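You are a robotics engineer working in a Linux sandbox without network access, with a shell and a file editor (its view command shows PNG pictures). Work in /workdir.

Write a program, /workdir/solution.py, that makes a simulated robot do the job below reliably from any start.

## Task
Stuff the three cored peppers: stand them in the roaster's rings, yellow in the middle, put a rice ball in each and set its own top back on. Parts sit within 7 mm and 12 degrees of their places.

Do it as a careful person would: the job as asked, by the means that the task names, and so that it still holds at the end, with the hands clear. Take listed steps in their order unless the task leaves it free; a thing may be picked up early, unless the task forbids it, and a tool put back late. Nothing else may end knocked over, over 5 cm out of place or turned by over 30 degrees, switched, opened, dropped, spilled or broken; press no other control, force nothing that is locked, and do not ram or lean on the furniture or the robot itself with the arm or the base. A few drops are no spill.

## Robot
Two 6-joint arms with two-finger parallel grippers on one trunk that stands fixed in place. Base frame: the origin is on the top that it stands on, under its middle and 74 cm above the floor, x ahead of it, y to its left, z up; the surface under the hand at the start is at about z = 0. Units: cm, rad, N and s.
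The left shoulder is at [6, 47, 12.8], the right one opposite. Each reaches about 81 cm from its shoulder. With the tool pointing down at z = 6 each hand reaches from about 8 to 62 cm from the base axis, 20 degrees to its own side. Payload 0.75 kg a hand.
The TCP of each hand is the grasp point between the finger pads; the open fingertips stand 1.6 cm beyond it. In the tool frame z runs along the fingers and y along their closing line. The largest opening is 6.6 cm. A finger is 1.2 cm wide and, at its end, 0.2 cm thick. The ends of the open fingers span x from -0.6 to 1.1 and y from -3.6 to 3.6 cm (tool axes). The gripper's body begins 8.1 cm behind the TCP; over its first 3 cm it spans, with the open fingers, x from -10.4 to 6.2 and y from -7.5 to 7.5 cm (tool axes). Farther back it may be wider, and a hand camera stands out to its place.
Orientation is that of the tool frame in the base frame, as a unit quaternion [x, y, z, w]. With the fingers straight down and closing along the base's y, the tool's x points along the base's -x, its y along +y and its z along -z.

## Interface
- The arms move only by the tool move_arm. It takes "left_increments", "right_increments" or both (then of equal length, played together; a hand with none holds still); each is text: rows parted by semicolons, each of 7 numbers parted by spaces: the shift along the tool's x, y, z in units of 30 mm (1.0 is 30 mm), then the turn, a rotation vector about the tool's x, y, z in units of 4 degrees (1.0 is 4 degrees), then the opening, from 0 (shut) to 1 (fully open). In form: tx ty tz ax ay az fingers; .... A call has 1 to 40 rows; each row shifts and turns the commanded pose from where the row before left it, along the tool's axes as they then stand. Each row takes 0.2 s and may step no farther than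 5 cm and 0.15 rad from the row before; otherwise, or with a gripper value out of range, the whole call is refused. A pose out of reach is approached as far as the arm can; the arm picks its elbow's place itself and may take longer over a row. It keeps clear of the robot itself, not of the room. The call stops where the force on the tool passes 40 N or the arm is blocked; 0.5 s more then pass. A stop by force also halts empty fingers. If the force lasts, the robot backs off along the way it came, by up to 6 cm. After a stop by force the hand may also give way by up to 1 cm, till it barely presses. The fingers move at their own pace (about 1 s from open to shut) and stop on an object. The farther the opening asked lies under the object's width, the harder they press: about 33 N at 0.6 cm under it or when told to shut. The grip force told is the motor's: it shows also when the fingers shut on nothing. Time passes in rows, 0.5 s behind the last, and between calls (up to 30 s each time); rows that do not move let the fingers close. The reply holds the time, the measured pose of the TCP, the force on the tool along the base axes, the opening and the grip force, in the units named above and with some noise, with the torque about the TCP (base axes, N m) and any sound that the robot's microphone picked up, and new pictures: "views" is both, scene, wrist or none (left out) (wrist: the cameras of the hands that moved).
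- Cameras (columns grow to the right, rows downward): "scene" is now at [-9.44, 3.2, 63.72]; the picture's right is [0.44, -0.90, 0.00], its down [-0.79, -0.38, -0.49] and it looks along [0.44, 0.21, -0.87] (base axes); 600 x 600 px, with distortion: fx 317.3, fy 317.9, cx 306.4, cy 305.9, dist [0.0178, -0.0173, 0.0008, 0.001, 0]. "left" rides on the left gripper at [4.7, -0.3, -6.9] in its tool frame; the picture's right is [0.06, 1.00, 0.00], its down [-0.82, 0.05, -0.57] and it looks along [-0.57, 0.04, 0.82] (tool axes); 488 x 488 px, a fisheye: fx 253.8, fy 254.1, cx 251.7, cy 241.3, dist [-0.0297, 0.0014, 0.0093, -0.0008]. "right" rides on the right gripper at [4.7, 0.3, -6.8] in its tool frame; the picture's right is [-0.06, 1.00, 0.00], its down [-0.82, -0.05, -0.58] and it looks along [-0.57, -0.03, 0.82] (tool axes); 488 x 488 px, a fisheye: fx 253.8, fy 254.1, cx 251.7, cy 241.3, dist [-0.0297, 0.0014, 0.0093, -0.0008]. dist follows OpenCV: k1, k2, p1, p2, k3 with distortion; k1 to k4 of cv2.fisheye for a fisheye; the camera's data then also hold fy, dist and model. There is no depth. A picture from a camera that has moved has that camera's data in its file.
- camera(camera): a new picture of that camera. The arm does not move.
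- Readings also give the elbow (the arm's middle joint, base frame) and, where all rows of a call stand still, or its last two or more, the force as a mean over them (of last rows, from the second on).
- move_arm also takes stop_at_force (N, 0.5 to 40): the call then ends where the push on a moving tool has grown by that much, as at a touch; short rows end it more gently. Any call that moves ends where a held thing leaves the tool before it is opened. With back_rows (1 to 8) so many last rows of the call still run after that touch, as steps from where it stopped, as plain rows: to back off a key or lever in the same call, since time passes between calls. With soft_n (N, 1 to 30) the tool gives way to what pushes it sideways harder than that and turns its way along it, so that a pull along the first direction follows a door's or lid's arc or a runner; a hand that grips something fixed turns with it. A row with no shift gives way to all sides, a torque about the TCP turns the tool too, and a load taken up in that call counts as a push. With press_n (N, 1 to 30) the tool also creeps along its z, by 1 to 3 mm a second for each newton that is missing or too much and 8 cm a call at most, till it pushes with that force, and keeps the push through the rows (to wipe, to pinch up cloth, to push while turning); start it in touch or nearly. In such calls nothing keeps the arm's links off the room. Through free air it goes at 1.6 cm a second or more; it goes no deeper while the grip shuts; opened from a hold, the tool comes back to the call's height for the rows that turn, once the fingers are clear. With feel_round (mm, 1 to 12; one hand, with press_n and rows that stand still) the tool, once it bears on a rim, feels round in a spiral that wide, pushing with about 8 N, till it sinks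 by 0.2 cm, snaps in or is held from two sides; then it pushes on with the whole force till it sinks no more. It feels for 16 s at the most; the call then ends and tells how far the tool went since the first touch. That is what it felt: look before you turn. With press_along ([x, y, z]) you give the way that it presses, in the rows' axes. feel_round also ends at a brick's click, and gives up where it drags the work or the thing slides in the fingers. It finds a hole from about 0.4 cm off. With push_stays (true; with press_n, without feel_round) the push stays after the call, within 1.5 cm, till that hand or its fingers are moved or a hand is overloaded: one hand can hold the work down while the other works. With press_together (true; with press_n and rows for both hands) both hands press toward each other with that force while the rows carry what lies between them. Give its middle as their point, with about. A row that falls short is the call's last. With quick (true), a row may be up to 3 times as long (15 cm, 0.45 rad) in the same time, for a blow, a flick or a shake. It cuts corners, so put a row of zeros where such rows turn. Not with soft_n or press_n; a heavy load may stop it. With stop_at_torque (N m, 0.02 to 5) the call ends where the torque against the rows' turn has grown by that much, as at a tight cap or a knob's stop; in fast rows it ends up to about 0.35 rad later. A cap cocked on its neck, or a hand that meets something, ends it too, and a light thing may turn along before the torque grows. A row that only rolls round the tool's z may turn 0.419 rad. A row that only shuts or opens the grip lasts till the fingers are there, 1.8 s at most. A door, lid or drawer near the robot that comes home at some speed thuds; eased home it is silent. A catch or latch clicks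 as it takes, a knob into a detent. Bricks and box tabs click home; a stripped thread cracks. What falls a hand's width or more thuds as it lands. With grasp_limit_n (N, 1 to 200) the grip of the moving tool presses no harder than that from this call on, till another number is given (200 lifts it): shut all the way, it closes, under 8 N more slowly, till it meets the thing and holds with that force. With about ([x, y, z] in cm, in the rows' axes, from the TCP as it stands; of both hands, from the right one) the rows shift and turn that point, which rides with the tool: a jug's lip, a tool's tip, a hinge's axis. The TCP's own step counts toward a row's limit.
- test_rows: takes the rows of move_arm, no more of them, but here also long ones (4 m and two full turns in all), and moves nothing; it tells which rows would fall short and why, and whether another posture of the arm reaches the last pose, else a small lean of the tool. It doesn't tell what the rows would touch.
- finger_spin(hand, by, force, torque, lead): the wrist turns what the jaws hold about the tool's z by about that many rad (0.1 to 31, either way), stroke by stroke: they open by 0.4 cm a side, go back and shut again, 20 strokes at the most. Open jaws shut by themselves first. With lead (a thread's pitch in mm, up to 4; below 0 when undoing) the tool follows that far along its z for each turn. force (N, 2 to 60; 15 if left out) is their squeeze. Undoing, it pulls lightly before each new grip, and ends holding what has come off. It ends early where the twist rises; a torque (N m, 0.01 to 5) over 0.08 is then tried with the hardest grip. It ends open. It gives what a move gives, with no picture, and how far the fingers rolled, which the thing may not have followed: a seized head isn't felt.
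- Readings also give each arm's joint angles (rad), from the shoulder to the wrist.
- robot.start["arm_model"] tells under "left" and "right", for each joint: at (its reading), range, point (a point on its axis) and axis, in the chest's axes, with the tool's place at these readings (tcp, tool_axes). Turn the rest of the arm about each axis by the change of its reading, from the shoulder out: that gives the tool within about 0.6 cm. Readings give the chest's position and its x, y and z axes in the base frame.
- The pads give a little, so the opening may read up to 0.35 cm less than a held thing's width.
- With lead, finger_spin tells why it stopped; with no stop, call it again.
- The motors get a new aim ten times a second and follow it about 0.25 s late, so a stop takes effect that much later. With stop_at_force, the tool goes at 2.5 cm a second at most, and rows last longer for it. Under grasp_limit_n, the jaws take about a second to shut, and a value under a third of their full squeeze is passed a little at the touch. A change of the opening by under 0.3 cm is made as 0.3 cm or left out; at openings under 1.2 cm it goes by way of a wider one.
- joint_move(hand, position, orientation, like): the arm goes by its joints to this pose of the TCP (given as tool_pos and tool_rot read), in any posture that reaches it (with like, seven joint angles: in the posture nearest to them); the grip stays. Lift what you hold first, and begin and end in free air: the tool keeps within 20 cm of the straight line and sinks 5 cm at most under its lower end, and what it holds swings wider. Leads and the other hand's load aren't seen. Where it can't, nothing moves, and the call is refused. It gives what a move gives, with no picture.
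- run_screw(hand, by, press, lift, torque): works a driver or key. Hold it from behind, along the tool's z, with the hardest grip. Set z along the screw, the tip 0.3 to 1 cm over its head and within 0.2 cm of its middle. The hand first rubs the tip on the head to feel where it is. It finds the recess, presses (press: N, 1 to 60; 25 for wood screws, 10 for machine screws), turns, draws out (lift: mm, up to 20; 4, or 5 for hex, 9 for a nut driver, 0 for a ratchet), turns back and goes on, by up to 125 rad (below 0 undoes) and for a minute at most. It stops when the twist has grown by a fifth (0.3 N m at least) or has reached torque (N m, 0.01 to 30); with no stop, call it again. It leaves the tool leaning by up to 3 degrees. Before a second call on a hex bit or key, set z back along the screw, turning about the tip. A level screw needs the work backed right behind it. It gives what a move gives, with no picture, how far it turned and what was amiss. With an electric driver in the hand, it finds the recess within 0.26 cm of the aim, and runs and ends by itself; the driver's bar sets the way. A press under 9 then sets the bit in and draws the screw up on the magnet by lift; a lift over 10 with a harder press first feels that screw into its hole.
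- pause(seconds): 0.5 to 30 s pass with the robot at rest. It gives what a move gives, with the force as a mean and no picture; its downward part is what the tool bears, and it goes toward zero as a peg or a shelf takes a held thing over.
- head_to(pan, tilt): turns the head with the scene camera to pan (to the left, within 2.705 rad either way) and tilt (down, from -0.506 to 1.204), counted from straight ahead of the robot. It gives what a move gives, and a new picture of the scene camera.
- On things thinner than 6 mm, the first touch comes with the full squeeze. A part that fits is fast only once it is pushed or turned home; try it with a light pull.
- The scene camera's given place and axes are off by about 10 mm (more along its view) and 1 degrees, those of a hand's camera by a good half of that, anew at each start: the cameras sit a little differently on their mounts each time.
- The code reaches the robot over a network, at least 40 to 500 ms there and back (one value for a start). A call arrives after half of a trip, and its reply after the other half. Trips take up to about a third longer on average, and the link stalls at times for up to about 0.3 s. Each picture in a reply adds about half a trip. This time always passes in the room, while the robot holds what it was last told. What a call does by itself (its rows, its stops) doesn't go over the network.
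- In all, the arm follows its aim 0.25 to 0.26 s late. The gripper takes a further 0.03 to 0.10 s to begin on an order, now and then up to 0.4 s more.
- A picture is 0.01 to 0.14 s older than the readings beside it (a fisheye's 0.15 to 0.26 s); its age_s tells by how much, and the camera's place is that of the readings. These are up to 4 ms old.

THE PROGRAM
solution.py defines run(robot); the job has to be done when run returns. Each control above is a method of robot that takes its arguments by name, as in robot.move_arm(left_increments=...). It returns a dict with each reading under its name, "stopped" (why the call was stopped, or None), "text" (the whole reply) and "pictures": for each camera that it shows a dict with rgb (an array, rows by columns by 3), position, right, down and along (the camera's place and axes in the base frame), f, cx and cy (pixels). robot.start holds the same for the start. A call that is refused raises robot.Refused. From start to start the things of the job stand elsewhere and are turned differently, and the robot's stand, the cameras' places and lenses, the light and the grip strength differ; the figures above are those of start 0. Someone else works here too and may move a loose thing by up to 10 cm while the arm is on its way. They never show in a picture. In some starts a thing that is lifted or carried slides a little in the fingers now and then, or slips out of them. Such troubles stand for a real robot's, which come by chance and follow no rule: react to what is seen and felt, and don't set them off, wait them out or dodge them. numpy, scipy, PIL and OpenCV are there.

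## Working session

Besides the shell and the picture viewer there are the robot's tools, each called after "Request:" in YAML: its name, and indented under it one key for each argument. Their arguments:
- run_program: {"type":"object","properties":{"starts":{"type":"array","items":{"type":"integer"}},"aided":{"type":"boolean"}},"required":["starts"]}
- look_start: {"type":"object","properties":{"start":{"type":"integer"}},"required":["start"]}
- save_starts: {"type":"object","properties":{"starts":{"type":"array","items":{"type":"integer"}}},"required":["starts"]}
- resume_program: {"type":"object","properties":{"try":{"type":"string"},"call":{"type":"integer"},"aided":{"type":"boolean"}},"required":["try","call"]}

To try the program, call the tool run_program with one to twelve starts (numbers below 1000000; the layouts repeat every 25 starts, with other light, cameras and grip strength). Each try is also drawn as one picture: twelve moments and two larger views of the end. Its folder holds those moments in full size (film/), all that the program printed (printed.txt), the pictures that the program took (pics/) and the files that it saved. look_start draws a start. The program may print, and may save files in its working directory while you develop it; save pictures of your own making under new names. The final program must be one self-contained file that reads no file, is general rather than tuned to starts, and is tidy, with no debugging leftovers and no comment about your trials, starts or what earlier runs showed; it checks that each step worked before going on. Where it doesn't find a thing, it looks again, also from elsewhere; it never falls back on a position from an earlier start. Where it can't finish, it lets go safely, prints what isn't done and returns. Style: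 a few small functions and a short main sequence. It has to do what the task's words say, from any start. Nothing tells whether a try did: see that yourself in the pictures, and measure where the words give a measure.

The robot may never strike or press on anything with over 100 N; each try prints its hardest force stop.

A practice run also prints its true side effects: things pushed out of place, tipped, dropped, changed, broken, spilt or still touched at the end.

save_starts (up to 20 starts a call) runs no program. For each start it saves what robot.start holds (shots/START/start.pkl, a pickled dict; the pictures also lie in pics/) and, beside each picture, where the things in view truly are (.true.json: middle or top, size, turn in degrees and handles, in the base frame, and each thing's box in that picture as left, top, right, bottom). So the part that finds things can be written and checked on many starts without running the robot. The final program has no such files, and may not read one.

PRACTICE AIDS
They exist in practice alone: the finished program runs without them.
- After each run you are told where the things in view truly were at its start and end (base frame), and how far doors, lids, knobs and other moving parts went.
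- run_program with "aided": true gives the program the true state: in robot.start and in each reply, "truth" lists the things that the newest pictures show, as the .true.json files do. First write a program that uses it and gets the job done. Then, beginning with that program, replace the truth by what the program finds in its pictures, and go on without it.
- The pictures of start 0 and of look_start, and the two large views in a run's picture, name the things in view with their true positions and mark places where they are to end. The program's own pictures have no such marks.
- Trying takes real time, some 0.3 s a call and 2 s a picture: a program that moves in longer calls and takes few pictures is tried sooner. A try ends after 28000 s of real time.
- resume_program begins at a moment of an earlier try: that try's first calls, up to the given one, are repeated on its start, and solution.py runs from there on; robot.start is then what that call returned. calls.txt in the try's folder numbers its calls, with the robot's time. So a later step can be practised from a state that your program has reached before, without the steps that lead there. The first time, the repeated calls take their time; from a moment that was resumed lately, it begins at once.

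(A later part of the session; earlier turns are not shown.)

```bash
cd /workdir/dev; sed -n 1,300p src/d_see.py
```

```text
# ---------------------------------------------------------------- pictures

def project(picture, points):
    """Pixels of points that are given in the camera's own axes."""
    x, y, z = np.moveaxis(points, -1, 0)
    k = picture['dist']
    if picture['model'] == 'fisheye':
        r = np.hypot(x, y) + 1e-9
        angle = np.arctan2(r, z)
        a2 = np.minimum(angle * angle, 2)
        scale = angle * (1 + a2 * (k[0] + a2 * (k[1] + a2 * (k[2] + a2 * k[3])))) / r
        x, y = x * scale, y * scale
    else:
        x, y = x / np.maximum(z, 1e-3), y / np.maximum(z, 1e-3)
        r2 = np.minimum(x * x + y * y, 3)
        scale = 1 + r2 * (k[0] + r2 * (k[1] + r2 * k[4]))
        x, y = (x * scale + 2 * k[2] * x * y + k[3] * (r2 + 2 * x * x),
                y * scale + 2 * k[3] * x * y + k[2] * (r2 + 2 * y * y))
    return np.stack([picture['f'] * x + picture['cx'], picture['fy'] * y + picture['cy']], -1)


def told_pose(picture):
    pose = shift(*picture['position'])
    pose[:3, :3] = Rotation.from_matrix(np.transpose([picture[a] for a in ('right', 'down', 'along')])).as_matrix()
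    return pose


def sample(image, pixels):
    """The image's values at these pixels; zero outside it."""
    flat = np.clip(pixels.reshape(-1, 2), -9, 9999).astype(np.float32)
    padded = np.concatenate([flat, np.zeros((-len(flat) % 256, 2), np.float32)]).reshape(-1, 256, 2)
    values = cv2.remap(image, padded, None, cv2.INTER_LINEAR).reshape(-1, *image.shape[2:])
    return values[:len(flat)].reshape(pixels.shape[:-1] + image.shape[2:])


def table_colour(pictures):
    """The usual colour of the table top in one camera's pictures; colours are judged against it."""
    spots = box(np.arange(8, 46.0), np.arange(-5, 34.0), (0,))
    seen = np.concatenate([sample(p['rgb'].astype(np.float32), project(p, moved(inv(told_pose(p)), spots)))
                           for p in pictures])
    seen = seen[(seen[:, 1] > 35) & (seen.max(1) < 250)]
    warmth = np.log((seen[:, 0] + 2) / (seen[:, 2] + 2))
    usual = np.median(warmth)
    for _ in range(3):
        usual = np.median(warmth[abs(warmth - usual) < 0.3])
    seen = seen[abs(warmth - usual) < 0.15]
    return np.median(seen / seen[:, 1:2], 0)


def tones(rgb):
    """Brightness, and redness and blueness against green, each as a logarithm."""
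    r, g, b = np.moveaxis(rgb, -1, 0)
    return np.log((r + g + b) / 3 + 12), np.log((r + 2) / (g + 2)), np.log((b + 2) / (g + 2))


LIKENESS = {
    'red': lambda u, v: sigmoid((u - 0.5 + 0.1 * v) / 0.07),
    'yellow': lambda u, v: sigmoid((-v - 0.55) / 0.07) * sigmoid((u + 0.17) / 0.04) * sigmoid((0.6 - u) / 0.05),
    'green': lambda u, v: sigmoid((-u - 0.28 - 0.25 * np.maximum(v, -0.2)) / 0.04) * sigmoid((0.15 - v) / 0.06),
    'blue': lambda u, v: sigmoid((v - u - 0.75) / 0.08) * sigmoid((v - 0.3) / 0.05),
    'table': lambda u, v: sigmoid((0.13 - np.hypot(u, v)) / 0.02),
    'stem end': lambda u, v: np.exp(-0.5 * ((u + 0.135) / 0.06) ** 2 - 0.5 * ((v + 0.19) / 0.14) ** 2)}
SHADE = {'red': (1, -1, 0), 'yellow': (0, 1, -1), 'blue': (-1, 0, 1)}


def rice_patches(rgb, size):
    """Where fine contrast shows in every direction, as that of rice grains does and that of wires does not."""
    brightness, u, v = tones(rgb)
    lines = [np.ascontiguousarray(k, np.uint8) for k in (np.ones((1, 9)), np.ones((9, 1)), np.eye(7), np.eye(7)[::-1])]
    contrast = np.min([cv2.morphologyEx(brightness, cv2.MORPH_CLOSE, k) - cv2.morphologyEx(brightness, cv2.MORPH_OPEN, k)
                       for k in lines], 0)
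    grains = sigmoid((contrast - 0.07) / 0.015) * sigmoid((0.2 - v + u) / 0.05) * sigmoid((u + 0.2) / 0.04)
    disc = cv2.getStructuringElement(cv2.MORPH_ELLIPSE, (size, size))
    grains = cv2.morphologyEx(cv2.medianBlur((255 * grains).astype(np.uint8), 3), cv2.MORPH_CLOSE, disc)
    return cv2.morphologyEx(grains, cv2.MORPH_OPEN, disc[1:-1, 1:-1])


class View:
    """A picture, with its colours set against the table's, and where it was taken from."""

    def __init__(self, picture, table, joints, width, calibration):
        self.picture, self.joints, self.width = picture, joints, width
        self.on_hand = picture['model'] == 'fisheye'
        self.told = told_pose(picture)
        self.nudge = np.zeros(6)
        rgb = cv2.GaussianBlur(picture['rgb'].astype(np.float32), (0, 0), 0.7) / table
        self.image = np.minimum(32 * rgb, 65535).astype(np.uint16)
        self.rice = rice_patches(rgb, 11 if self.on_hand else 7)
        self.place(calibration)

    def rgb(self, pixels):
        return sample(self.image, pixels) / np.float32(32)

    def likeness(self, cue, pixels):
        """How much these pixels look like a colour or like rice, from 0 to 1."""
        return sample(self.rice, pixels) / 255 if cue == 'rice' else LIKENESS[cue](*tones(self.rgb(pixels))[1:])

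    def shows(self, pixels):
        """Which pixels are in the picture and not covered by the arm."""
        return sample(self.free, pixels) > 252

    def mounting(self, calibration):
        """The hand camera's pose in the tool frame."""
        return inv(tool_pose(self.joints)) @ self.told @ calibration.mount

    def pose_by(self, calibration):
        pose = calibration.tool(self.joints) @ self.mounting(calibration) if self.on_hand else self.told
        return pose @ twist(self.nudge)

    def place(self, calibration):
        """Work out the camera's pose and which pixels the arm itself covers."""
        self.pose = self.pose_by(calibration)
        self.eye, self.inverse = self.pose[:3, 3], inv(self.pose)
        size = len(self.image)
        self.free = np.zeros((size, size), np.uint8)
        cv2.circle(self.free, (size // 2, size // 2), int(size * (0.53 if self.on_hand else 1)), 255, -1)
        upper, fore, tool = calibration.links(self.joints)
        links = [(upper, np.r_[UPPER_ARM_SPHERES, rod((0, 0, 0), (0, 0, 27), 3.5, 10)])]
        if not self.on_hand:
            links += [(fore, FOREARM_SPHERES), (tool, GRIPPER_SPHERES)]
        for pose, spheres in links:
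            for sphere in spheres:
                self.cover(moved(pose, DIRECTIONS * (sphere[3] + 2) + sphere[:3]), 1)
        for finger in finger_corners(self.width, np.linspace(0, 8, 9)):
            for piece in zip(finger, finger[1:]):
                self.cover(moved(tool, np.concatenate(piece)), 7)
        self.free[:4] = self.free[-28:] = self.free[:, :4] = self.free[:, -4:] = 0

    def cover(self, points, border):
        if (moved(self.inverse, points)[:, 2] > 0.2).all():
            hull = cv2.convexHull(np.clip(self.pixels(points), -3000, 3000).astype(np.int32))
            cv2.fillConvexPoly(self.free, hull, 0)
            cv2.polylines(self.free, [hull], True, 0, border)

    def pixels(self, points):
        return project(self.picture, moved(self.inverse, points))

    def sees(self, points, solids=()):
        seen = self.shows(self.pixels(points))
        for planes in [*OWN_BASE, *solids]:
            seen[seen] = ~crosses(self.eye, points[seen], planes)
        return seen


# ---------------------------------------------------------------- fitting outlines

def outward(pixels, span):
    """Outward normals of a closed curve in a picture."""
    along = np.roll(pixels, -span, 0) - np.roll(pixels, span, 0)
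    normals = np.c_[along[:, 1], -along[:, 0]] / (norm(along, axis=1, keepdims=True) + 1e-9)
    return normals * np.sign(np.sum(normals * (pixels - pixels.mean(0))))


def outlines(view, thing):
    """The curves that a thing shows from this view, as (cue, points in its own frame, normals in the picture)."""
    def curve(cue, points, keep=slice(None), span=1):
        return cue, points[keep], outward(view.pixels(moved(thing.pose, points)), span)[keep]

    eye = (inv(thing.pose) @ view.pose)[:3, 3]
    surface = SURFACE[thing.kind]
    if thing.kind == 'roaster':
        rim = surface[:len(surface) // 2]
        far_side = (outward(rim[:, :2], 1) * (eye - rim)[:, :2]).sum(1) < 0.25 * eye[2]
        return [curve('blue', rim, far_side)] + [curve('wire', ring) for ring in RINGS]
    pixels = view.pixels(moved(thing.pose, surface))
    x, y = (pixels - (pixels.min(0) + pixels.max(0)) / 2).T
    sector = ((np.arctan2(y, x) / np.pi + 1) * (16 if thing.kind == 'ball' else 36)).astype(int)
    order = np.argsort(sector * 1e7 + x * x + y * y)
    curves = [curve(thing.colour, surface[order[np.diff(sector[order], append=-1) != 0]], span=2)]
    if thing.kind == 'pepper' and eye[2] - PEPPER_HEIGHT > 0.35 * norm(eye) and norm(eye) < 32:
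        curves.append(curve('hollow', INNER_RIM))
    return curves


def edge_strength(view, cue, lines):
    """Along search lines that run outward: how much each spot looks like the edge, and a sharper measure."""
    def slope(values, sigma, order=1):
        return gaussian_filter1d(values, sigma, axis=1, order=order)

    rgb = view.rgb(lines)
    brightness, u, v = tones(rgb)
    if cue == 'wire':
        strength = 70 * slope(v - u, 3, 2)
        return strength, strength
    if cue == 'hollow':
        return 14 * slope(brightness, 2), slope(brightness, 1.5)
    if cue in SHADE:
        return -7.5 * slope(LIKENESS[cue](u, v), 3), -slope(rgb @ SHADE[cue], 1.5)
    # Grains are patchy and green skin mirrors the table: take the best edge just beyond where they show.
    if cue == 'rice':
        contrast = 14 * norm(slope(np.stack([0.35 * brightness, 2 * u, 2 * v], -1), 2.5), axis=2)
        likeness = slope(view.likeness(cue, lines), 5, 0)
        inside = 0.5 + 0.5 * np.max([np.roll(likeness, k, 1) for k in (6, 14, 22)], 0)
        return 1.3 * contrast / (contrast + 0.5) * inside * (1 - np.roll(likeness, -10, 1)), contrast
    change, likeness = norm(slope(rgb, 1.8), axis=2), slope(LIKENESS[cue](u, v), 1.5, 0)
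    contrast = 18 * change / (slope(rgb, 4, 0).mean(2) + 8)
    inside = np.max([np.roll(likeness, k, 1) * (1 - k / 70) for k in (4, 9, 15, 22)], 0)
    return 1.5 * contrast / (contrast + 0.7) * inside * (1 - np.roll(likeness, -4, 1)), change


class Match:
    """Where the outline of a thing is found in a view, looking up to reach cm from where it is expected."""

    def __init__(self, view, thing, others, reach):
        self.view, self.thing = view, thing
        self.points, self.normals, self.found, self.expected = np.zeros((0, 3)), np.zeros((0, 2)), np.zeros((0, 2)), 0
        offset = (view.inverse @ [*thing.middle, 1])[:3]
        if offset[2] < (0.1 if thing.kind == 'roaster' else 0.35) * norm(offset):
            return
        self.scale = view.picture['f'] / norm(offset)
        stride = max(0.5, 0.033 * self.scale)
        reach = max(int(reach * self.scale / stride), 4)
        window = 4 + reach // 5
        steps = np.arange(-reach - window - 24, reach + window + 25)
        curves = []
        for cue, points, normals in outlines(view, thing):
            keep = self.unhidden(moved(thing.pose, points), cue, others)
            if keep.sum() >= 6:
                pixels = view.pixels(moved(thing.pose, points[keep]))
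                lines = pixels[:, None] + stride * steps[:, None] * normals[keep, None]
                strength, sharp = edge_strength(view, cue, lines)
                strength = np.clip(strength, 0, 1) * view.shows(lines)
                curves.append((points[keep], normals[keep], pixels, strength, sharp))
        if not curves:
            return
        points, normals, pixels, strength, sharp = map(np.concatenate, zip(*curves))
        rows = np.arange(len(points))
        shifts = np.stack(grid(*[np.linspace(-reach, reach, min(2 * reach + 1, 25))] * 2), 1)
        shifts = shifts[norm(shifts, axis=1) <= reach]
        along = np.rint(shifts @ normals.T).astype(int)
        agreement = gaussian_filter1d(strength, 1 + reach / 10, axis=1)[rows, along - steps[0]].sum(1)
        centre = along[np.argmax(agreement * (1 - 0.1 * (norm(shifts, axis=1) / reach) ** 2))]
        peak = np.argmax(strength * np.maximum(1 - ((steps - centre[:, None]) / (window + 1)) ** 4, 0), 1)
        good = strength[rows, peak] > 0.42
        peak = np.argmax(np.where(abs(steps - steps[peak, None]) <= 3, sharp, -np.inf), 1).clip(1, len(steps) - 2)
        a, b, c = (sharp[rows, peak + k] for k in (-1, 0, 1))
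        spot = stride * (steps[peak] + np.clip(0.5 * (a - c) / np.minimum(a - 2 * b + c, -1e-9), -1, 1))
        self.points, self.normals, self.expected = points[good], normals[good], len(points)
        self.found = (pixels + spot[:, None] * normals)[good]
        self.noise = 0.45 + self.scale * (0.06 if thing.kind == 'ball' else 0.012)

    def unhidden(self, points, cue, others):
        """Which points are in plain sight, and not in front of something of the same colour."""
        keep = self.view.sees(points)
        for other in others:
            for k, planes in enumerate(other.solids if other.kind != 'roaster' else [other.body]):
                alike = k == 0 and cue in (other.colour, 'wire')
                keep[keep] = ~crosses(self.view.eye, points[keep], planes, beyond=alike)
        if self.thing.kind == 'top':
            keep[keep] = ~crosses(self.view.eye, points[keep], self.thing.solids[1], beyond=True)
        return keep

    def linearised(self):
        """Misses in units of their noise, and their slopes for a twist of the thing and of the camera."""
        relative = self.view.inverse @ self.thing.pose
        seen = moved(relative, self.points)
        nudged = seen + 1e-4 * np.eye(4, 3)[:, None]
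        across = ((project(self.view.picture, nudged) - self.found) * self.normals).sum(-1) / self.noise
        gradient = (across[:3] - across[3]).T / 1e-4
        own = gradient @ relative[:3, :3]
        return across[3], np.c_[own, np.cross(self.points, own)], -np.c_[gradient, np.cross(seen, gradient)]

    def agreeing(self, slack=1):
        return np.exp(-0.5 * (self.linearised()[0] / (2 * slack)) ** 2).sum() if len(self.points) else 0.0


def matches(views, thing, things, reach):
    others = [t for t in things if t is not thing]
    return [m for m in (Match(view, thing, others, reach) for view in views) if m.expected]


def weights(misses, match, reach):
    """Outliers count less, the more so the narrower the search has become."""
    tolerance = max(1.5, 0.15 * reach * match.scale / match.noise)
    return 0.25 / tolerance / (1 + (misses / tolerance) ** 2)


def fit(thing, views, things, spread, reaches=(0.8, 0.4, 0.2, 0.15), slack=1, pivot=np.eye(4)):
    """Fit a thing's pose, known to within spread about a pivot; gives the share of its outline that then agrees."""
    axes = pivot[:3, :3]
    lever = np.block([[axes, np.cross(pivot[:3, 3], axes.T).T], [0 * axes, axes]])
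    prior, stiffness, found = thing.pose @ pivot, 1 / np.square(spread), []
    for reach in reaches:
        found = matches(views, thing, things, reach)
        for _ in range(3):
            normal, pull = np.diag(stiffness), stiffness * step_between(thing.pose @ pivot, prior)
            for match in found:
                misses, slopes, _ = match.linearised()
                weighted = (slopes @ lever).T * weights(misses, match, reach)
                normal, pull = normal + weighted @ slopes @ lever, pull - weighted @ misses
            thing.pose = thing.pose @ pivot @ twist(np.linalg.solve(normal, pull)) @ inv(pivot)
    return sum(m.agreeing(slack) for m in found) / (sum(m.expected for m in found) + 4 * len(views))


def agreement(views, things):
    found = [m for thing in things for m in matches(views, thing, things, 0.15)]
    return sum(m.agreeing() for m in found) / (sum(m.expected for m in found) + 1)


def look_into(pepper, views, things):
```

```bash
cd /workdir/dev; sed -n 300,600p src/d_see.py; cat faults.py build.py rd.py
```

```text
def look_into(pepper, views, things):
    """Note whether a pepper holds a rice ball, if any view shows its inside."""
    points = moved(pepper.pose, drum(0.9, (BALL_SEAT + 1.3,)))
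    covers = [s for t in things if t.kind != 'roaster' and t is not pepper for s in t.solids]
    eyes = [(inv(pepper.pose) @ view.pose)[:3, 3] - [0, 0, BALL_SEAT] for view in views]
    shown = [np.mean(view.likeness('rice', view.pixels(points)) * (1 - view.likeness(pepper.colour, view.pixels(points))))
             for view, eye in zip(views, eyes)
             if 0.75 * norm(eye) < eye[2] and norm(eye) < 32 and view.sees(points, covers).all()]
    note('into', pepper, shown)
    if shown:
        pepper.filled = bool(max(shown) > 0.3)


def face_stem(top, views):
    """Turn a top's frame by quarter turns, so that its stem leans along y."""
    ends = moved(top.pose @ QUARTERS, STEM_END + drum(0.15, (0,)))
    pale = sum(np.mean(view.likeness('stem end', view.pixels(ends)) * view.shows(view.pixels(ends)), 1) for view in views)
    top.pose = top.pose @ QUARTERS[np.argmax(pale)]


RESTING = np.array([3, 3, 0.005, 0.0003, 0.0003, 0.5])
ANYHOW = np.array([2, 2, 2, 0.5, 0.5, 0.5])
BALL_ANYWHERE = np.array([1, 1, 1, 0.001, 0.001, 0.001])


def spread_of(thing):
    return {'roaster': RESTING, 'ball': BALL_ANYWHERE}.get(thing.kind, ANYHOW)


def fingertip_misses(views):
    """A function that tells by how many pixels a calibration misses the corners of the open fingertips."""
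    views = [view for view in views if view.on_hand]
    image = np.percentile([view.image.mean(2, np.float32) for view in views], 70, axis=0).astype(np.float32)
    corners = np.array([[0.8, side * views[0].width / 2, 1.64] for side in (-1, 1)])

    def expected(calibration):
        return project(views[0].picture, moved(inv(views[0].mounting(calibration)), corners))

    found = []
    for inward, middle in zip((0.7, -0.7), expected(Calibration())):
        patch = middle + np.stack(grid(*[np.arange(-60, 60, 0.25)] * 2), 1)
        level = sample(image, patch)
        dark = patch[level < np.percentile(level, [4, 60]).mean()]
        found.append(dark[np.argmax(dark @ [inward, -1])])
    return lambda calibration: (expected(calibration) - found).ravel()


def calibrate(calibration, views, things, reaches):
    """Adjust the calibration, the things and (slightly) each view, till outlines and fingertips agree."""
    size = len(calibration.values)
    first_view = size + 6 * len(things)
    play = [[0.04] * 3 + [0.0025] * 3 if view.on_hand else [1.2] * 3 + [0.02] * 3 for view in views]
    standing = [abs(t.pose[2, 3]) < 0.45 and tilt_of(t.pose) < 5 * DEG for t in things]
    spreads = [np.array([3, 3, 0.03, 0.01, 0.01, 0.5]) if flat and t.kind != 'roaster' else spread_of(t)
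               for t, flat in zip(things, standing)]
    priors = [shift(*t.pose[:2, 3]) @ turn(Z, yaw_of(t.pose)) if flat else t.pose for t, flat in zip(things, standing)]
    stiffness = 1 / np.concatenate([Calibration.SPREAD, *spreads, *play]) ** 2
    tips = fingertip_misses(views)
    for reach in reaches:
        found = [m for thing in things for m in matches(views, thing, things, reach)]
        probes = [Calibration(calibration.values + 1e-4 * e) for e in np.eye(size)]
        levers = [np.transpose([step_between(view.pose, view.pose_by(p)) for p in probes]) / 1e-4 for view in views]
        tip_slopes = np.array([tips(p) - tips(calibration) for p in probes]) / 1e-4
        for _ in range(3):
            normal = np.diag(stiffness)
            pull = stiffness * np.concatenate([-calibration.values, *(step_between(t.pose, p) for t, p in zip(things, priors)),
                                               *(-view.nudge for view in views)])
            weighted = tip_slopes * 2 / (1 + (tips(calibration) / 5) ** 2)
            normal[:size, :size] += weighted @ tip_slopes.T
            pull[:size] -= weighted @ tips(calibration)
            for match in found:
                misses, by_thing, by_camera = match.linearised()
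                i, k = things.index(match.thing), views.index(match.view)
                slopes = np.c_[by_camera @ levers[k], by_thing, by_camera]
                columns = np.r_[:size, size + 6 * i:size + 6 * i + 6, first_view + 6 * k:first_view + 6 * k + 6]
                weighted = slopes.T * weights(misses, match, reach)
                normal[np.ix_(columns, columns)] += weighted @ slopes
                pull[columns] -= weighted @ misses
            step = np.linalg.solve(normal, pull)
            calibration = Calibration(calibration.values + step[:size])
            for thing, change in zip(things, step[size:first_view].reshape(-1, 6)):
                thing.pose = thing.pose @ twist(change)
            for view, change in zip(views, step[first_view:].reshape(-1, 6)):
                view.nudge = view.nudge + change
                view.place(calibration)
    return calibration


# ---------------------------------------------------------------- searching the table

TABLE_X, TABLE_Y = np.arange(-4, 74, 0.8), np.arange(-22, 76, 0.8)


def votes(views, colours, heights, solids=()):
    """For each colour, how strongly the views agree that it fills each spot above the table."""
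    def count(spots):
        total, counts = 0.6, 0
        for view in views:
            pixels = view.pixels(spots)
            weight = view.sees(spots, solids) * np.minimum((30 / norm(spots - view.eye, axis=1)) ** 2, 1)
            total, counts = total + weight, counts + weight * [view.likeness(colour, pixels) for colour in colours]
        return (counts / total).T

    shares = in_parts(count, box(TABLE_X, TABLE_Y, heights), 16000)
    return dict(zip(colours, shares.T.reshape(len(colours), len(TABLE_X), len(TABLE_Y), -1)))


def sight_roaster(views, solids=()):
    """The roaster, placed where a patch of its size on the table is bluest."""
    blue = votes(views, ['blue'], [1.0], solids)['blue'][..., 0].astype(np.float32)
    offsets = box(*[np.arange(-22, 23) * 0.8] * 2, (0,))
    yaws, scores = np.arange(0, 180, 4) * DEG, []
    for yaw in yaws:
        outside = (abs(moved(turn(Z, -yaw), offsets)[:, :2]) - PAN_HALF).max(1).reshape(45, 45)
        shape = (outside < 0) - 0.7 * (abs(outside - 1.5) <= 1.5)
        scores.append(cv2.filter2D(blue, -1, shape / (outside < 0).sum(), borderType=cv2.BORDER_CONSTANT))
    k, i, j = np.unravel_index(np.argmax(scores), np.shape(scores))
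    return Thing('roaster', 'blue', shift(TABLE_X[i], TABLE_Y[j]) @ turn(Z, yaws[k]))


SEARCH_HEIGHTS = np.arange(-0.4, 9, 0.8)
SEARCH_SPOTS = box(TABLE_X, TABLE_Y, SEARCH_HEIGHTS)
GOOD_FIT = 0.5


def rivals(colour, things):
    """The bodies of the known things that would account for this colour."""
    return [t.body for t in things if t.colour == colour or (colour, t.kind) == ('rice', 'pepper')]


def unexplained(vote, colour, things):
    """The middles of the strongest clumps of votes outside the known things."""
    outside = distance(SEARCH_SPOTS, rivals(colour, things)) > 0.3
    vote = gaussian_filter(vote ** 2 * outside.reshape(vote.shape), (1.6, 1.6, 1.0), mode='constant')
    spots = []
    while len(spots) < 4 and vote.max() > 0.05:
        i, j, k = np.unravel_index(np.argmax(vote), vote.shape)
        spots.append(np.array([TABLE_X[i], TABLE_Y[j], SEARCH_HEIGHTS[k]]))
        vote[np.hypot(TABLE_X[:, None] - TABLE_X[i], TABLE_Y - TABLE_Y[j]) < 3.2] = 0
    return spots


def attitudes(kind):
    """The ways a thing may stand or lie, the usual ones first."""
    around = turn(Z, np.arange(8) * 45 * DEG)
    odd = {'pepper': [*around @ turn(Y, 81 * DEG), *around[::2] @ turn(Y, 40 * DEG), *around[:2] @ DOWN],
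           'top': [*around @ turn(Y, 135 * DEG)]}
    return [around[:2], odd[kind]] if kind in odd else [around[:1]]


def best_views(views, spot, solids, count=5):
    rim = spot + 2 * DIRECTIONS
    worth = [view.sees(rim, solids).mean() ** 2 / norm(view.eye - spot) for view in views]
    return [views[k] for k in np.argsort(worth)[::-1][:count] if worth[k] > 0.004]


def possible(thing, things, slack):
    """Whether a thing could be where it was fitted: resting on something, and not inside another."""
    points = moved(thing.pose, np.r_[SURFACE[thing.kind], [STEM_END * [0, 0, thing.kind == 'top']]])
    highest_rest = 3.4 if any(t.kind == 'roaster' and distance(thing.middle, t.solids) < 5 for t in things) else 1.6
    return (-0.5 * slack < points[:, 2].min() < highest_rest + 3 * (thing.kind != 'pepper')
            and distance(points, rivals(thing.colour, things)).min() > -0.7)


def search(kind, colour, spots, views, things, solids, slack):
    """The thing that fits best at any of these spots, or None."""
    best, best_share = None, GOOD_FIT
    for rarity, group in enumerate(attitudes(kind)):
        for spot in spots:
            near = best_views(views, spot, solids)
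            if len(near) < 2 or distance(spot, rivals(colour, things)) < 0:
                continue
            tries = [Thing(kind, colour, shift(*spot) @ a @ shift(z=-MIDDLE[kind])) for a in group]
            shares = [fit(t, near, things, spread_of(t), (1.5, 0.8), 3) for t in tries]
            for thing in [tries[k] for k in np.argsort(shares)[::-1][:3]]:
                reaches = np.maximum((0.8, 0.5, 0.3, 0.2), 0.2 * slack)
                share = fit(thing, near, things, spread_of(thing), reaches, slack) - 0.04 * rarity
                if share > best_share and possible(thing, things, slack):
                    best, best_share = thing, share
            if best_share > 0.76:
                return best
    return best


def lacking(things):
    """Kind and colour of the things that are not among these."""
    known = [(t.kind, t.colour) for t in things]
    balls = sum(t.kind == 'ball' or t.filled for t in things)
    return [w for w in itertools.product(('pepper', 'top'), COLOURS) if w not in known] + [('ball', 'rice')] * (3 - balls)


def search_all(views, things, solids, slack=1):
    """These things together with whatever else of the job shows in the views."""
    things = list(things)
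    vote = votes(views, [*COLOURS, 'rice'], SEARCH_HEIGHTS, solids)

    def add(kind, colour):
        thing = search(kind, colour, unexplained(vote[colour], colour, things), views, things, solids, slack)
        if thing and kind == 'top':
            face_stem(thing, best_views(views, thing.middle, solids))
        things.extend([thing] if thing else [])

    for kind, colour in lacking(things):
        if kind in ('pepper', 'top'):
            add(kind, colour)
    if slack == 1:
        for pepper in [t for t in things if t.kind == 'pepper']:
            look_into(pepper, views, things)
        for _ in range(lacking(things).count(('ball', 'rice'))):
            add('ball', 'rice')
    return things


def bare_spots(views, solids):
    """A few roomy places on the bare table, in easy reach."""
    bare = gaussian_filter(votes(views, ['table'], [0.0])['table'][..., 0], 1) > 0.4
    spots = box(TABLE_X, TABLE_Y, (1.0,))
    room = np.minimum(0.8 * cv2.distanceTransform(bare.astype(np.uint8), cv2.DIST_L2, 5).ravel() + 3, distance(spots, solids))
    worth = np.minimum(room, 11) - 0.25 * abs(norm(spots[:, :2] - SHOULDER[:2], axis=1) - 38) - 9 * (room < 6.5) - 9 * (spots[:, 0] < 9)
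    chosen = []
    for _ in range(3):
        chosen.append(spots[np.argmax(worth)])
        worth[norm(spots - chosen[-1], axis=1) < 8] = -99
    return [shift(*spot[:2]) for spot in chosen]


LEAFLET_HALF, LEAFLET_SLANT, LEAFLET_LEAN = 21.0, 28.2, 20 * DEG


def step_across(views, inner, outer):
    """How much warmer in colour than the inner points the outer ones are, over all views."""
    total = count = 0
    for view in views:
        pixels = view.pixels(np.stack([inner, outer]))
        seen, (_, u, v) = view.shows(pixels).all(0), tones(view.rgb(pixels))
        inside, outside = (v - u).clip(0, 0.7)
        total, count = total + (seen * (inside - outside).clip(-0.25, 0.25)).sum(-1), count + seen.sum(-1)
    return total / (count + 10)


def find_wall(views, axis, places, stretch):
    """Where along an axis the table ends."""
    def edge(offset):
        return np.stack([box(*[[place + offset], stretch][::1 if axis == X else -1], (0,)) for place in places])

    return places[np.argmax(gaussian_filter1d(step_across(views, edge(0.7), edge(-0.7)), 1.5))]


def find_leaflet(views):
    """The pose of the standing leaflet's face, at the middle of its lower edge."""
    def border(inset):
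        half = LEAFLET_HALF - inset
        return np.r_[box((0,), np.linspace(-19, 19, 14), (inset,)), box((0,), (-half, half), np.linspace(1, 26, 8)),
                     box((0,), np.linspace(-19, 19, 6), (LEAFLET_SLANT - inset,))]

    best = np.array([52.0, 16.0, 0.0])
    for step, counts in ((1.5, (8, 14, 4)), (0.5, (3, 3, 3))):
        tries = best + box(*[np.arange(-n, n + 1) for n in counts]) * step * [1, 1, 3 * DEG]
        poses = shift(tries[:, 0], tries[:, 1]) @ turn(Z, tries[:, 2]) @ turn(Y, LEAFLET_LEAN)
        k = np.argmax(step_across(views, moved(poses, border(step)), moved(poses, border(-step))))
        best = tries[k]
    return poses[k]


def find_room(views):
    """The walls and the leaflet, as solids."""
    left = find_wall(views, Y, np.arange(52, 85, 0.2), np.arange(14, 66.0))
    back = find_wall(views, X, np.arange(60, 85, 0.2), np.arange(left - 24, left - 1))
    face = find_leaflet(views)
    tent = moved(turn(Y, -LEAFLET_LEAN), box((0, 19.3), (-LEAFLET_HALF, LEAFLET_HALF), (0,)))
    tent = np.r_[tent, box((0,), (-LEAFLET_HALF, LEAFLET_HALF), (LEAFLET_SLANT,))]
    return [solid(box((-99, 99), (left, 99), (-9, 99))), solid(box((back, 99), (-99, 99), (-9, 99))),
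            solid(tent, face)]


# ---- practice only: let go of carried things at random moments, to exercise the recovery
class F: rng=None; rows=None; left=DROPS
_send=Arm.send; _pick=Job.pick
def pick(self,thing):
    if F.rng is None: F.rng=np.random.default_rng(int(abs(self.robot.start['pictures']['scene']['position'][0])*1e4)+SEED)
    _pick(self,thing)
    F.rows=int(F.rng.uniform(0,SPAN)) if F.left>0 and F.rng.random()<CHANCE[thing.kind] else None
Job.pick=pick
def send(self,commands,**o):
    j=JOB[-1]
    if j.held and F.rows is not None and len(commands)>3 and self.opening==0:
        if F.rows<len(commands):
            k,F.rows=F.rows,None; F.left-=1
            if k: _send(self,commands[:k])
            self.opening=min(self.width+1.2,6.6); _send(self,[self.command]*3); self.opening=0; _send(self,[self.command]*6)
            self.command,self.sense,self.adrift=self.joints,np.zeros(6),True
            raise Trouble(f'DROP {j.held.name} {(self.tool@j.grip)[:3,3].round()}')
        F.rows-=len(commands)
    _send(self,commands,**o)
Arm.send=send
import glob,re,sys
src='\n\n'.join(open(f).read().strip('\n')+'\n' for f in sorted(glob.glob('/workdir/dev/src/[a-z]_*.py')))
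if 'final' in sys.argv:
    src='\n'.join(l for l in src.split('\n') if not re.match(r'\s*note\(',l))
    assert 'note(' not in src
else:
    w=open('/workdir/dev/devsol.py').read().split('\n'); src+='\n\n'+'\n'.join([w[0]]+w[2:])
if 'drops' in sys.argv: src+='\n'+sys.argv[-1]+'\n'+"exec(open('/workdir/dev/faults.py').read())\n"
open('/workdir/solution.py','w').write(src); compile(src,'s','exec'); print(len(src.split('\n')),'lines')
from lib import *
def log(run):
    d=glob.glob(f'/workdir/runs/*{run}')[-1] if not run.startswith('/') else run
    f=open(d+'/log.pkl','rb'); out=[]
    try:
        while 1: out.append(pickle.load(f))
    except (EOFError,pickle.UnpicklingError): return out[0] if len(out)==1 else out
def things_of(st): return [Thing(*x) for x in st['things']]
def view_at(L,n,st):
    """view of call n with the state's calibration"""
    C={l[1]:l for l in L if l[0]=='call'}; r=C[n][4]; c=Calibration(st['cal'])
    if 'left' in r['pictures']: return View(r['pictures']['left'],st['table'],jo(r),r['left_grip_width'],c)
    k=n
    while 'left_joint angles' not in C[k][4]: k-=1
    v=View(r['pictures']['scene'],st['scene_table'],jo(C[k][4]),6.6,c); v.nudge=st['scene_nudge']; v.place(c); return v
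def pics(L): return [l[1] for l in L if l[0]=='call' and l[4].get('pictures')]
if __name__=='__main__':
    L=log(sys.argv[1]); lo=int(sys.argv[2]) if len(sys.argv)>2 else 0; hi=int(sys.argv[3]) if len(sys.argv)>3 else 1e9; line=''; costs=[0][:0]
    for l in L:
        if not lo<=l[1]<=hi: continue
        if l[0]=='print': line+=f'\n[{l[1]}] {l[2]}'
        if l[0]=='call' and l[4].get('stopped'): line+=f'\n[{l[1]}] STOP {l[4]["stopped"]}'
        if l[0]!='note': continue
        _,n,tag,i,a,b,st,t=l; S=things_of(st); th=S[i] if i is not None else None
        if tag=='cost': costs.append(a)
        if tag=='plan': line+=f'\n[{n}] t={t:.0f} {th.name} cost {(costs or [0])[-1]:.1f}#{len(costs)} tilt {180-tilt_of(th.pose@a)/DEG:.0f}:'; costs=[]
        if tag=='into': line+=f' in{np.round(a,1)}'
        if tag=='witness' and b<.5: line+=f' W{n}({a},{b:.2f})'
        if tag in('track','hold','confirm') and th:
            s=step_between(a,th.pose); line+=f' {tag[0]}{n}{"" if tag=="hold" else th.kind[0]}({norm(th.middle-Thing(th.kind,th.colour,a).middle)*10:.1f}/{norm(s[3:])/DEG:.0f} {b:.2f})'
        if tag=='put': line+=f' PUT{n}{(b[:3]*10).round(1)}/{norm(b[3:])/DEG:.1f}'
    print(line)
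```

```bash
cd /workdir/dev; python rd.py 018_start24 | sed 's/ h[0-9]*([^)]*)//g' | cut -c1-220 | head -70; cat u9.py; cat devsol.py; cat u2.py
```

```text
 in[0. 0.] in[0. 0. 0.] in[0. 0. 0.]
[29] t=96 yellow pepper cost 2.2#1 tilt 20: t32p(0.9/1 0.82) t36p(0.3/1 0.80)
[42] Looking again: DROP yellow pepper [ 8. 20. 14.] c53p(0.8/0 0.83) c53b(0.1/0 0.80) in[0.  0.  0.1] in[] in[]
[55] t=157 yellow pepper cost 4.2#1 tilt 32: t57p(0.8/2 0.89) t62p(0.5/1 0.82)
[71] Looking again: DROP yellow pepper [27. 20.  7.] c82r(0.2/0 0.71) c82t(0.3/0 0.89) c82t(0.3/0 0.89) c82t(0.1/0 0.90) c82p(0.8/0 0.88) c82p(0.2/1 0.74) in[0.] in[0.] in[]
[84] t=226 yellow pepper cost 7.1#1 tilt 6: t86p(2.1/2 0.79) t90p(1.4/4 0.62) PUT104[ 2.  -0.3  0.1]/0.7 t110p(3.6/1 0.79)
[112] t=284 yellow pepper cost 6.5#1 tilt 1: t114p(0.5/1 0.84) t119p(1.1/3 0.66) PUT130[-1.4 -0.3 -1.5]/1.2 t136p(3.9/2 0.76)
[138] t=334 yellow pepper cost 6.1#1 tilt 12: t141p(1.1/5 0.78)
[143] Looking again: the arm stopped: left hand out of reach, approached as far as the arm can c156r(1.4/0 0.60) c156p(0.3/0 0.87) c156p(0.8/0 0.78) in[0. 0.] in[] in[0.]
[158] t=392 red pepper cost 1.4#1 tilt 10: t161p(0.4/1 0.83) t166p(0.5/1 0.72)
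[172] Looking again: DROP red pepper [17. 25.  5.] c184r(0.8/0 0.71) c184t(0.3/0 0.87) c184p(0.4/0 0.77) c184p(0.1/0 0.82) in[] in[] in[]
[186] t=456 red pepper cost 7.1#1 tilt 18: t188p(2.2/4 0.78) t192p(0.7/4 0.81) PUT203[ 1.  -0.6 -0.3]/0.5 t209p(3.2/1 0.77)
[211] t=508 red pepper cost 5.3#1 tilt 21: t213p(0.9/1 0.76) t220p(0.2/1 0.78) t226r(0.3/0 0.86) PUT232[ 0.3 -0.  -0.8]/0.7 t238p(1.1/1 0.76)
[240] t=575 green pepper cost 1.1#1 tilt 0: t242p(1.1/1 0.74) t247p(1.0/1 0.73) t254r(0.6/1 0.63) PUT262[ 0.4  0.2 -1.6]/0.7 t268p(1.0/3 0.81)
[270] t=634 yellow pepper cost 6.5#1 tilt 3: t273p(1.3/2 0.84) t277p(1.2/2 0.66) PUT288[-0.5 -0.5 -0.7]/1.2 t294p(3.7/2 0.78)
[296] t=686 yellow pepper cost 6.5#1 tilt 2: t298p(0.2/2 0.84) t302p(0.9/3 0.68) PUT313[ 0.4  1.2 -0.9]/1.0 t319p(2.8/1 0.78)
[321] t=735 yellow pepper cost 6.5#1 tilt 2: t323p(0.6/1 0.73) t330p(1.0/3 0.68) PUT341[1.2 0.4 0.4]/0.8 t347p(3.3/1 0.78)
[349] t=787 yellow pepper cost 6.5#1 tilt 1: t351p(0.5/1 0.83) t355p(1.4/4 0.66) PUT367[ 1.5  0.4 -0.7]/0.9 t373p(3.6/4 0.63)
[375] t=836 yellow pepper cost 6.5#1 tilt 4: t377p(1.4/2 0.74) t383p(0.4/1 0.58) PUT392[ 0.2 -0.2  0.4]/0.4 t398p(3.0/0 0.79)
[400] t=884 yellow pepper cost 6.5#1 tilt 1: t402p(0.5/2 0.85) t405p(0.7/3 0.70) PUT415[ 0.9 -0.4 -0.5]/0.7 t421p(3.3/1 0.78)
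[423] t=930 yellow pepper cost 6.5#1 tilt 2: t425p(0.4/2 0.84) t430p(1.1/3 0.69) PUT441[-0.2 -1.1 -0.3]/0.9 t447p(4.0/1 0.77)
[449] t=979 yellow pepper cost 6.5#1 tilt 1: t451p(0.4/1 0.71) t456p(1.0/3 0.68) PUT468[ 1.1 -0.1 -0.4]/0.6 t474p(3.4/1 0.78)
[476] t=1029 yellow pepper cost 6.5#1 tilt 2: t478p(0.5/1 0.84) t482p(1.0/4 0.66) PUT494[-0.  -0.1 -1.2]/1.2 t500p(3.5/1 0.76)
[502] t=1079 yellow pepper cost 6.5#1 tilt 1: t504p(0.4/2 0.86) t509p(0.9/1 0.61) PUT517[-0.5 -0.3 -1. ]/0.5 t523p(3.1/1 0.77)
[525] t=1125 yellow pepper cost 6.5#1 tilt 1: t527p(0.5/2 0.85) t534p(0.6/1 0.62) PUT545[ 0.1 -0.9 -1. ]/1.3 t551p(3.5/2 0.74)
[553] t=1177 yellow pepper cost 6.5#1 tilt 2: t555p(0.3/2 0.69) t560p(0.8/3 0.68) PUT570[ 0.8 -1.2 -0.8]/1.0 t576p(4.4/2 0.76)
[578] t=1225 yellow pepper cost 6.5#1 tilt 2: t580p(0.4/2 0.85) t583p(0.7/4 0.64) PUT595[ 1.1 -0.6 -0.1]/0.9 t601p(3.5/1 0.77)
[603] t=1273 yellow pepper cost 6.5#1 tilt 1: t605p(0.5/2 0.85) t610p(1.5/4 0.68) PUT620[ 0.1 -0.7  0. ]/1.2 t626p(4.1/1 0.76)
[628] t=1321 yellow pepper cost 6.5#1 tilt 2: t630p(0.8/3 0.78) t634p(0.7/1 0.72) PUT644[ 0.7 -0.6  1.2]/0.5 t650p(3.8/1 0.78)
[652] t=1368 yellow pepper cost 6.5#1 tilt 1: t654p(0.4/1 0.84) t658p(0.9/3 0.69) PUT668[ 0.1  0.1 -0.6]/1.1 t674p(3.6/1 0.77)
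[676] t=1415 yellow pepper cost 6.5#1 tilt 1: t678p(0.5/1 0.73) t683p(0.8/1 0.69) PUT694[ 1.8 -0.2 -0.5]/0.5 t700p(3.8/2 0.76)
[702] t=1464 yellow pepper cost 6.5#1 tilt 1: t704p(0.5/1 0.70) t708p(0.5/1 0.56) PUT717[ 1.8  0.8 -0.2]/0.6 t723p(2.7/1 0.76)
[725] t=1510 yellow pepper cost 6.5#1 tilt 2: t727p(0.5/2 0.85) t731p(1.0/2 0.67) PUT741[-0.   0.4 -1.2]/1.4 t747p(3.4/2 0.76)
[749] t=1557 yellow pepper cost 6.5#1 tilt 2: t751p(0.2/2 0.73) t755p(0.9/4 0.66) PUT764[-0.5 -0.  -0.4]/1.0 t770p(3.0/2 0.80)
[772] t=1604 yellow pepper cost 6.5#1 tilt 1: t774p(0.5/1 0.84) t779p(0.4/1 0.81) PUT788[ 0.9  0.5 -0.4]/0.5 t794p(2.7/2 0.79)
[796] t=1652 yellow pepper cost 6.5#1 tilt 3: t798p(0.5/2 0.81) t802p(0.6/0 0.73) PUT811[ 1.  -0.3 -1.2]/0.9 t817p(3.7/1 0.78)
[819] t=1699 yellow pepper cost 6.5#1 tilt 1: t821p(0.4/1 0.84) t824p(0.8/3 0.68) PUT837[1.3 0.1 0.7]/0.6 t843p(3.4/1 0.77)
[845] t=1748 yellow pepper cost 6.5#1 tilt 2: t847p(0.5/2 0.76) t852p(0.9/2 0.67) PUT863[-0.4  1.2  0.7]/1.1 t869p(3.0/1 0.77)
[871] t=1798 yellow pepper cost 6.5#1 tilt 1: t873p(0.6/1 0.84) t878p(0.7/3 0.68) PUT892[ 1.4 -1.2 -0.2]/0.9 t898p(4.4/1 0.78)
[900] t=1850 yellow pepper cost 6.5#1 tilt 2: t902p(0.6/2 0.78) t908p(0.5/2 0.68) PUT920[ 0.9 -0.8  0.5]/1.0 t926p(4.0/1 0.79)
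[928] t=1901 yellow pepper cost 6.5#1 tilt 1: t930p(0.5/1 0.71) t934p(0.9/4 0.65) PUT945[1.  0.5 0.1]/0.6 t951p(3.4/1 0.77)
[956] Not done: yellow pepper: not in its ring; yellow pepper: no rice ball; yellow pepper: top not on; red pepper: no rice ball; red pepper: top not on; green pepper: no rice ball; green pepper: top not on
from rd import *
import t7
def job_at(run,n):
    L=log(run); l=[l for l in L if l[0] in('print','note') and l[1]<=n][-1]; st=l[3] if l[0]=='print' else l[6]; C={l[1]:l for l in L if l[0]=='call'}
    j=Job(t7.Rb); j.things=things_of(st); j.arm.calibration=Calibration(st['cal']); j.room=st['room']; j.round_views=[view_at(L,k,st) for k in pics(L)[:13]]
    j.held=None if st['held'] is None else j.things[st['held']]; j.grip=st['grip']; j.arm.reply=[C[k][4] for k in C if k<=n and 'left_grip_width' in C[k][4]][-1]
    return j,L,C
if __name__=='__main__':
    j,L,C=job_at('014_start16',110); t=j.get('pepper','green'); print(t.pose[:3],-j.room[0][10,3],[ (l[1],round(l[4],1)) for l in L if l[0]=='note' and l[2]=='cost' and 100<l[1]<=110])
    print([ [C[k][4][x] for x in C[k][4] if 'short' in x or 'reach' in x] for k in C if C[k][2]=='test_rows' and 100<k<=110])
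    j,L,C=job_at('014_start19',45); print(j.grip,[s[:2,3] for s in bare_spots(j.round_views,j.space(ignoring=j.held).solids)]); print(inv([l for l in L if l[2]=='plan'][0][4]))
import pickle,glob,time,traceback
for f in sorted(glob.glob('/workdir/dev/src/[a-z]_*.py')): exec(compile(open(f).read(),f,'exec'))
np.set_printoptions(precision=2,suppress=True,linewidth=200)
class _L:
    f=open('log.pkl','wb')
    def append(s,x): pickle.dump(x,s.f); s.f.flush()
LOG=_L(); JOB=[]
_run=run; _init=Job.__init__
def __init(self,robot): _init(self,robot); JOB.append(self)
Job.__init__=__init
class Spy:
    def __init__(s,r): s.r=r; s.start=r.start; s.Refused=r.Refused; s.n=0; s.t=0; s.last=r.start
    def __getattr__(s,k):
        def f(**a):
            s.n+=1; out=getattr(s.r,k)(**a); s.t=out.get('time',s.t); s.last=out
            LOG.append(('call',s.n,k,{x:y for x,y in a.items() if 'incr' not in x},{x:y for x,y in out.items() if x!='text' or out.get('stopped')}))
            return out
        return f
def state():
    j=JOB[-1]; return dict(things=[(t.kind,t.colour,t.pose.copy()) for t in j.things],held=j.things.index(j.held) if j.held in j.things else None,grip=j.grip,cal=j.arm.calibration.values,table=j.tint,room=j.room,scene_nudge=j.scene_nudge,scene_table=j.scene_tint)
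def note(tag,thing=None,a=None,b=None):
    if tag=='follow': return LOG.append(('follow',JOB[-1].robot.n,a,b))
    j=JOB[-1]; LOG.append(('note',j.robot.n,tag,j.things.index(thing) if thing in j.things else None,a,b,state(),j.robot.t))
_print=print
def print(*a): LOG.append(('print',JOB[-1].robot.n if JOB else 0,' '.join(map(str,a)),state() if JOB else None)); _print(f'[{JOB[-1].robot.n}]',*a)
def run(robot):
    spy=Spy(robot)
    try: _run(spy)
    except Exception: _print(traceback.format_exc()[-900:])
    finally: _print(f't={spy.t:.0f} calls={spy.n} cpu={time.process_time():.0f} mem={__import__("resource").getrusage(0).ru_maxrss//1000}')
from rd import *
L=log(sys.argv[1]); ims=[]
for n in map(int,sys.argv[2:]):
    l=[l for l in L if l[0]=='note' and l[1]>=n and l[2]!='plan'][0]; st=l[6]; S=things_of(st); v=view_at(L,n,st); ims.append(crop(v,S[l[3]],S,330))
while len(ims)%4: ims.append(ims[0]*0)
cv2.imwrite('t.png',np.vstack([np.hstack(ims[i:i+4]) for i in range(0,len(ims),4)]))
```

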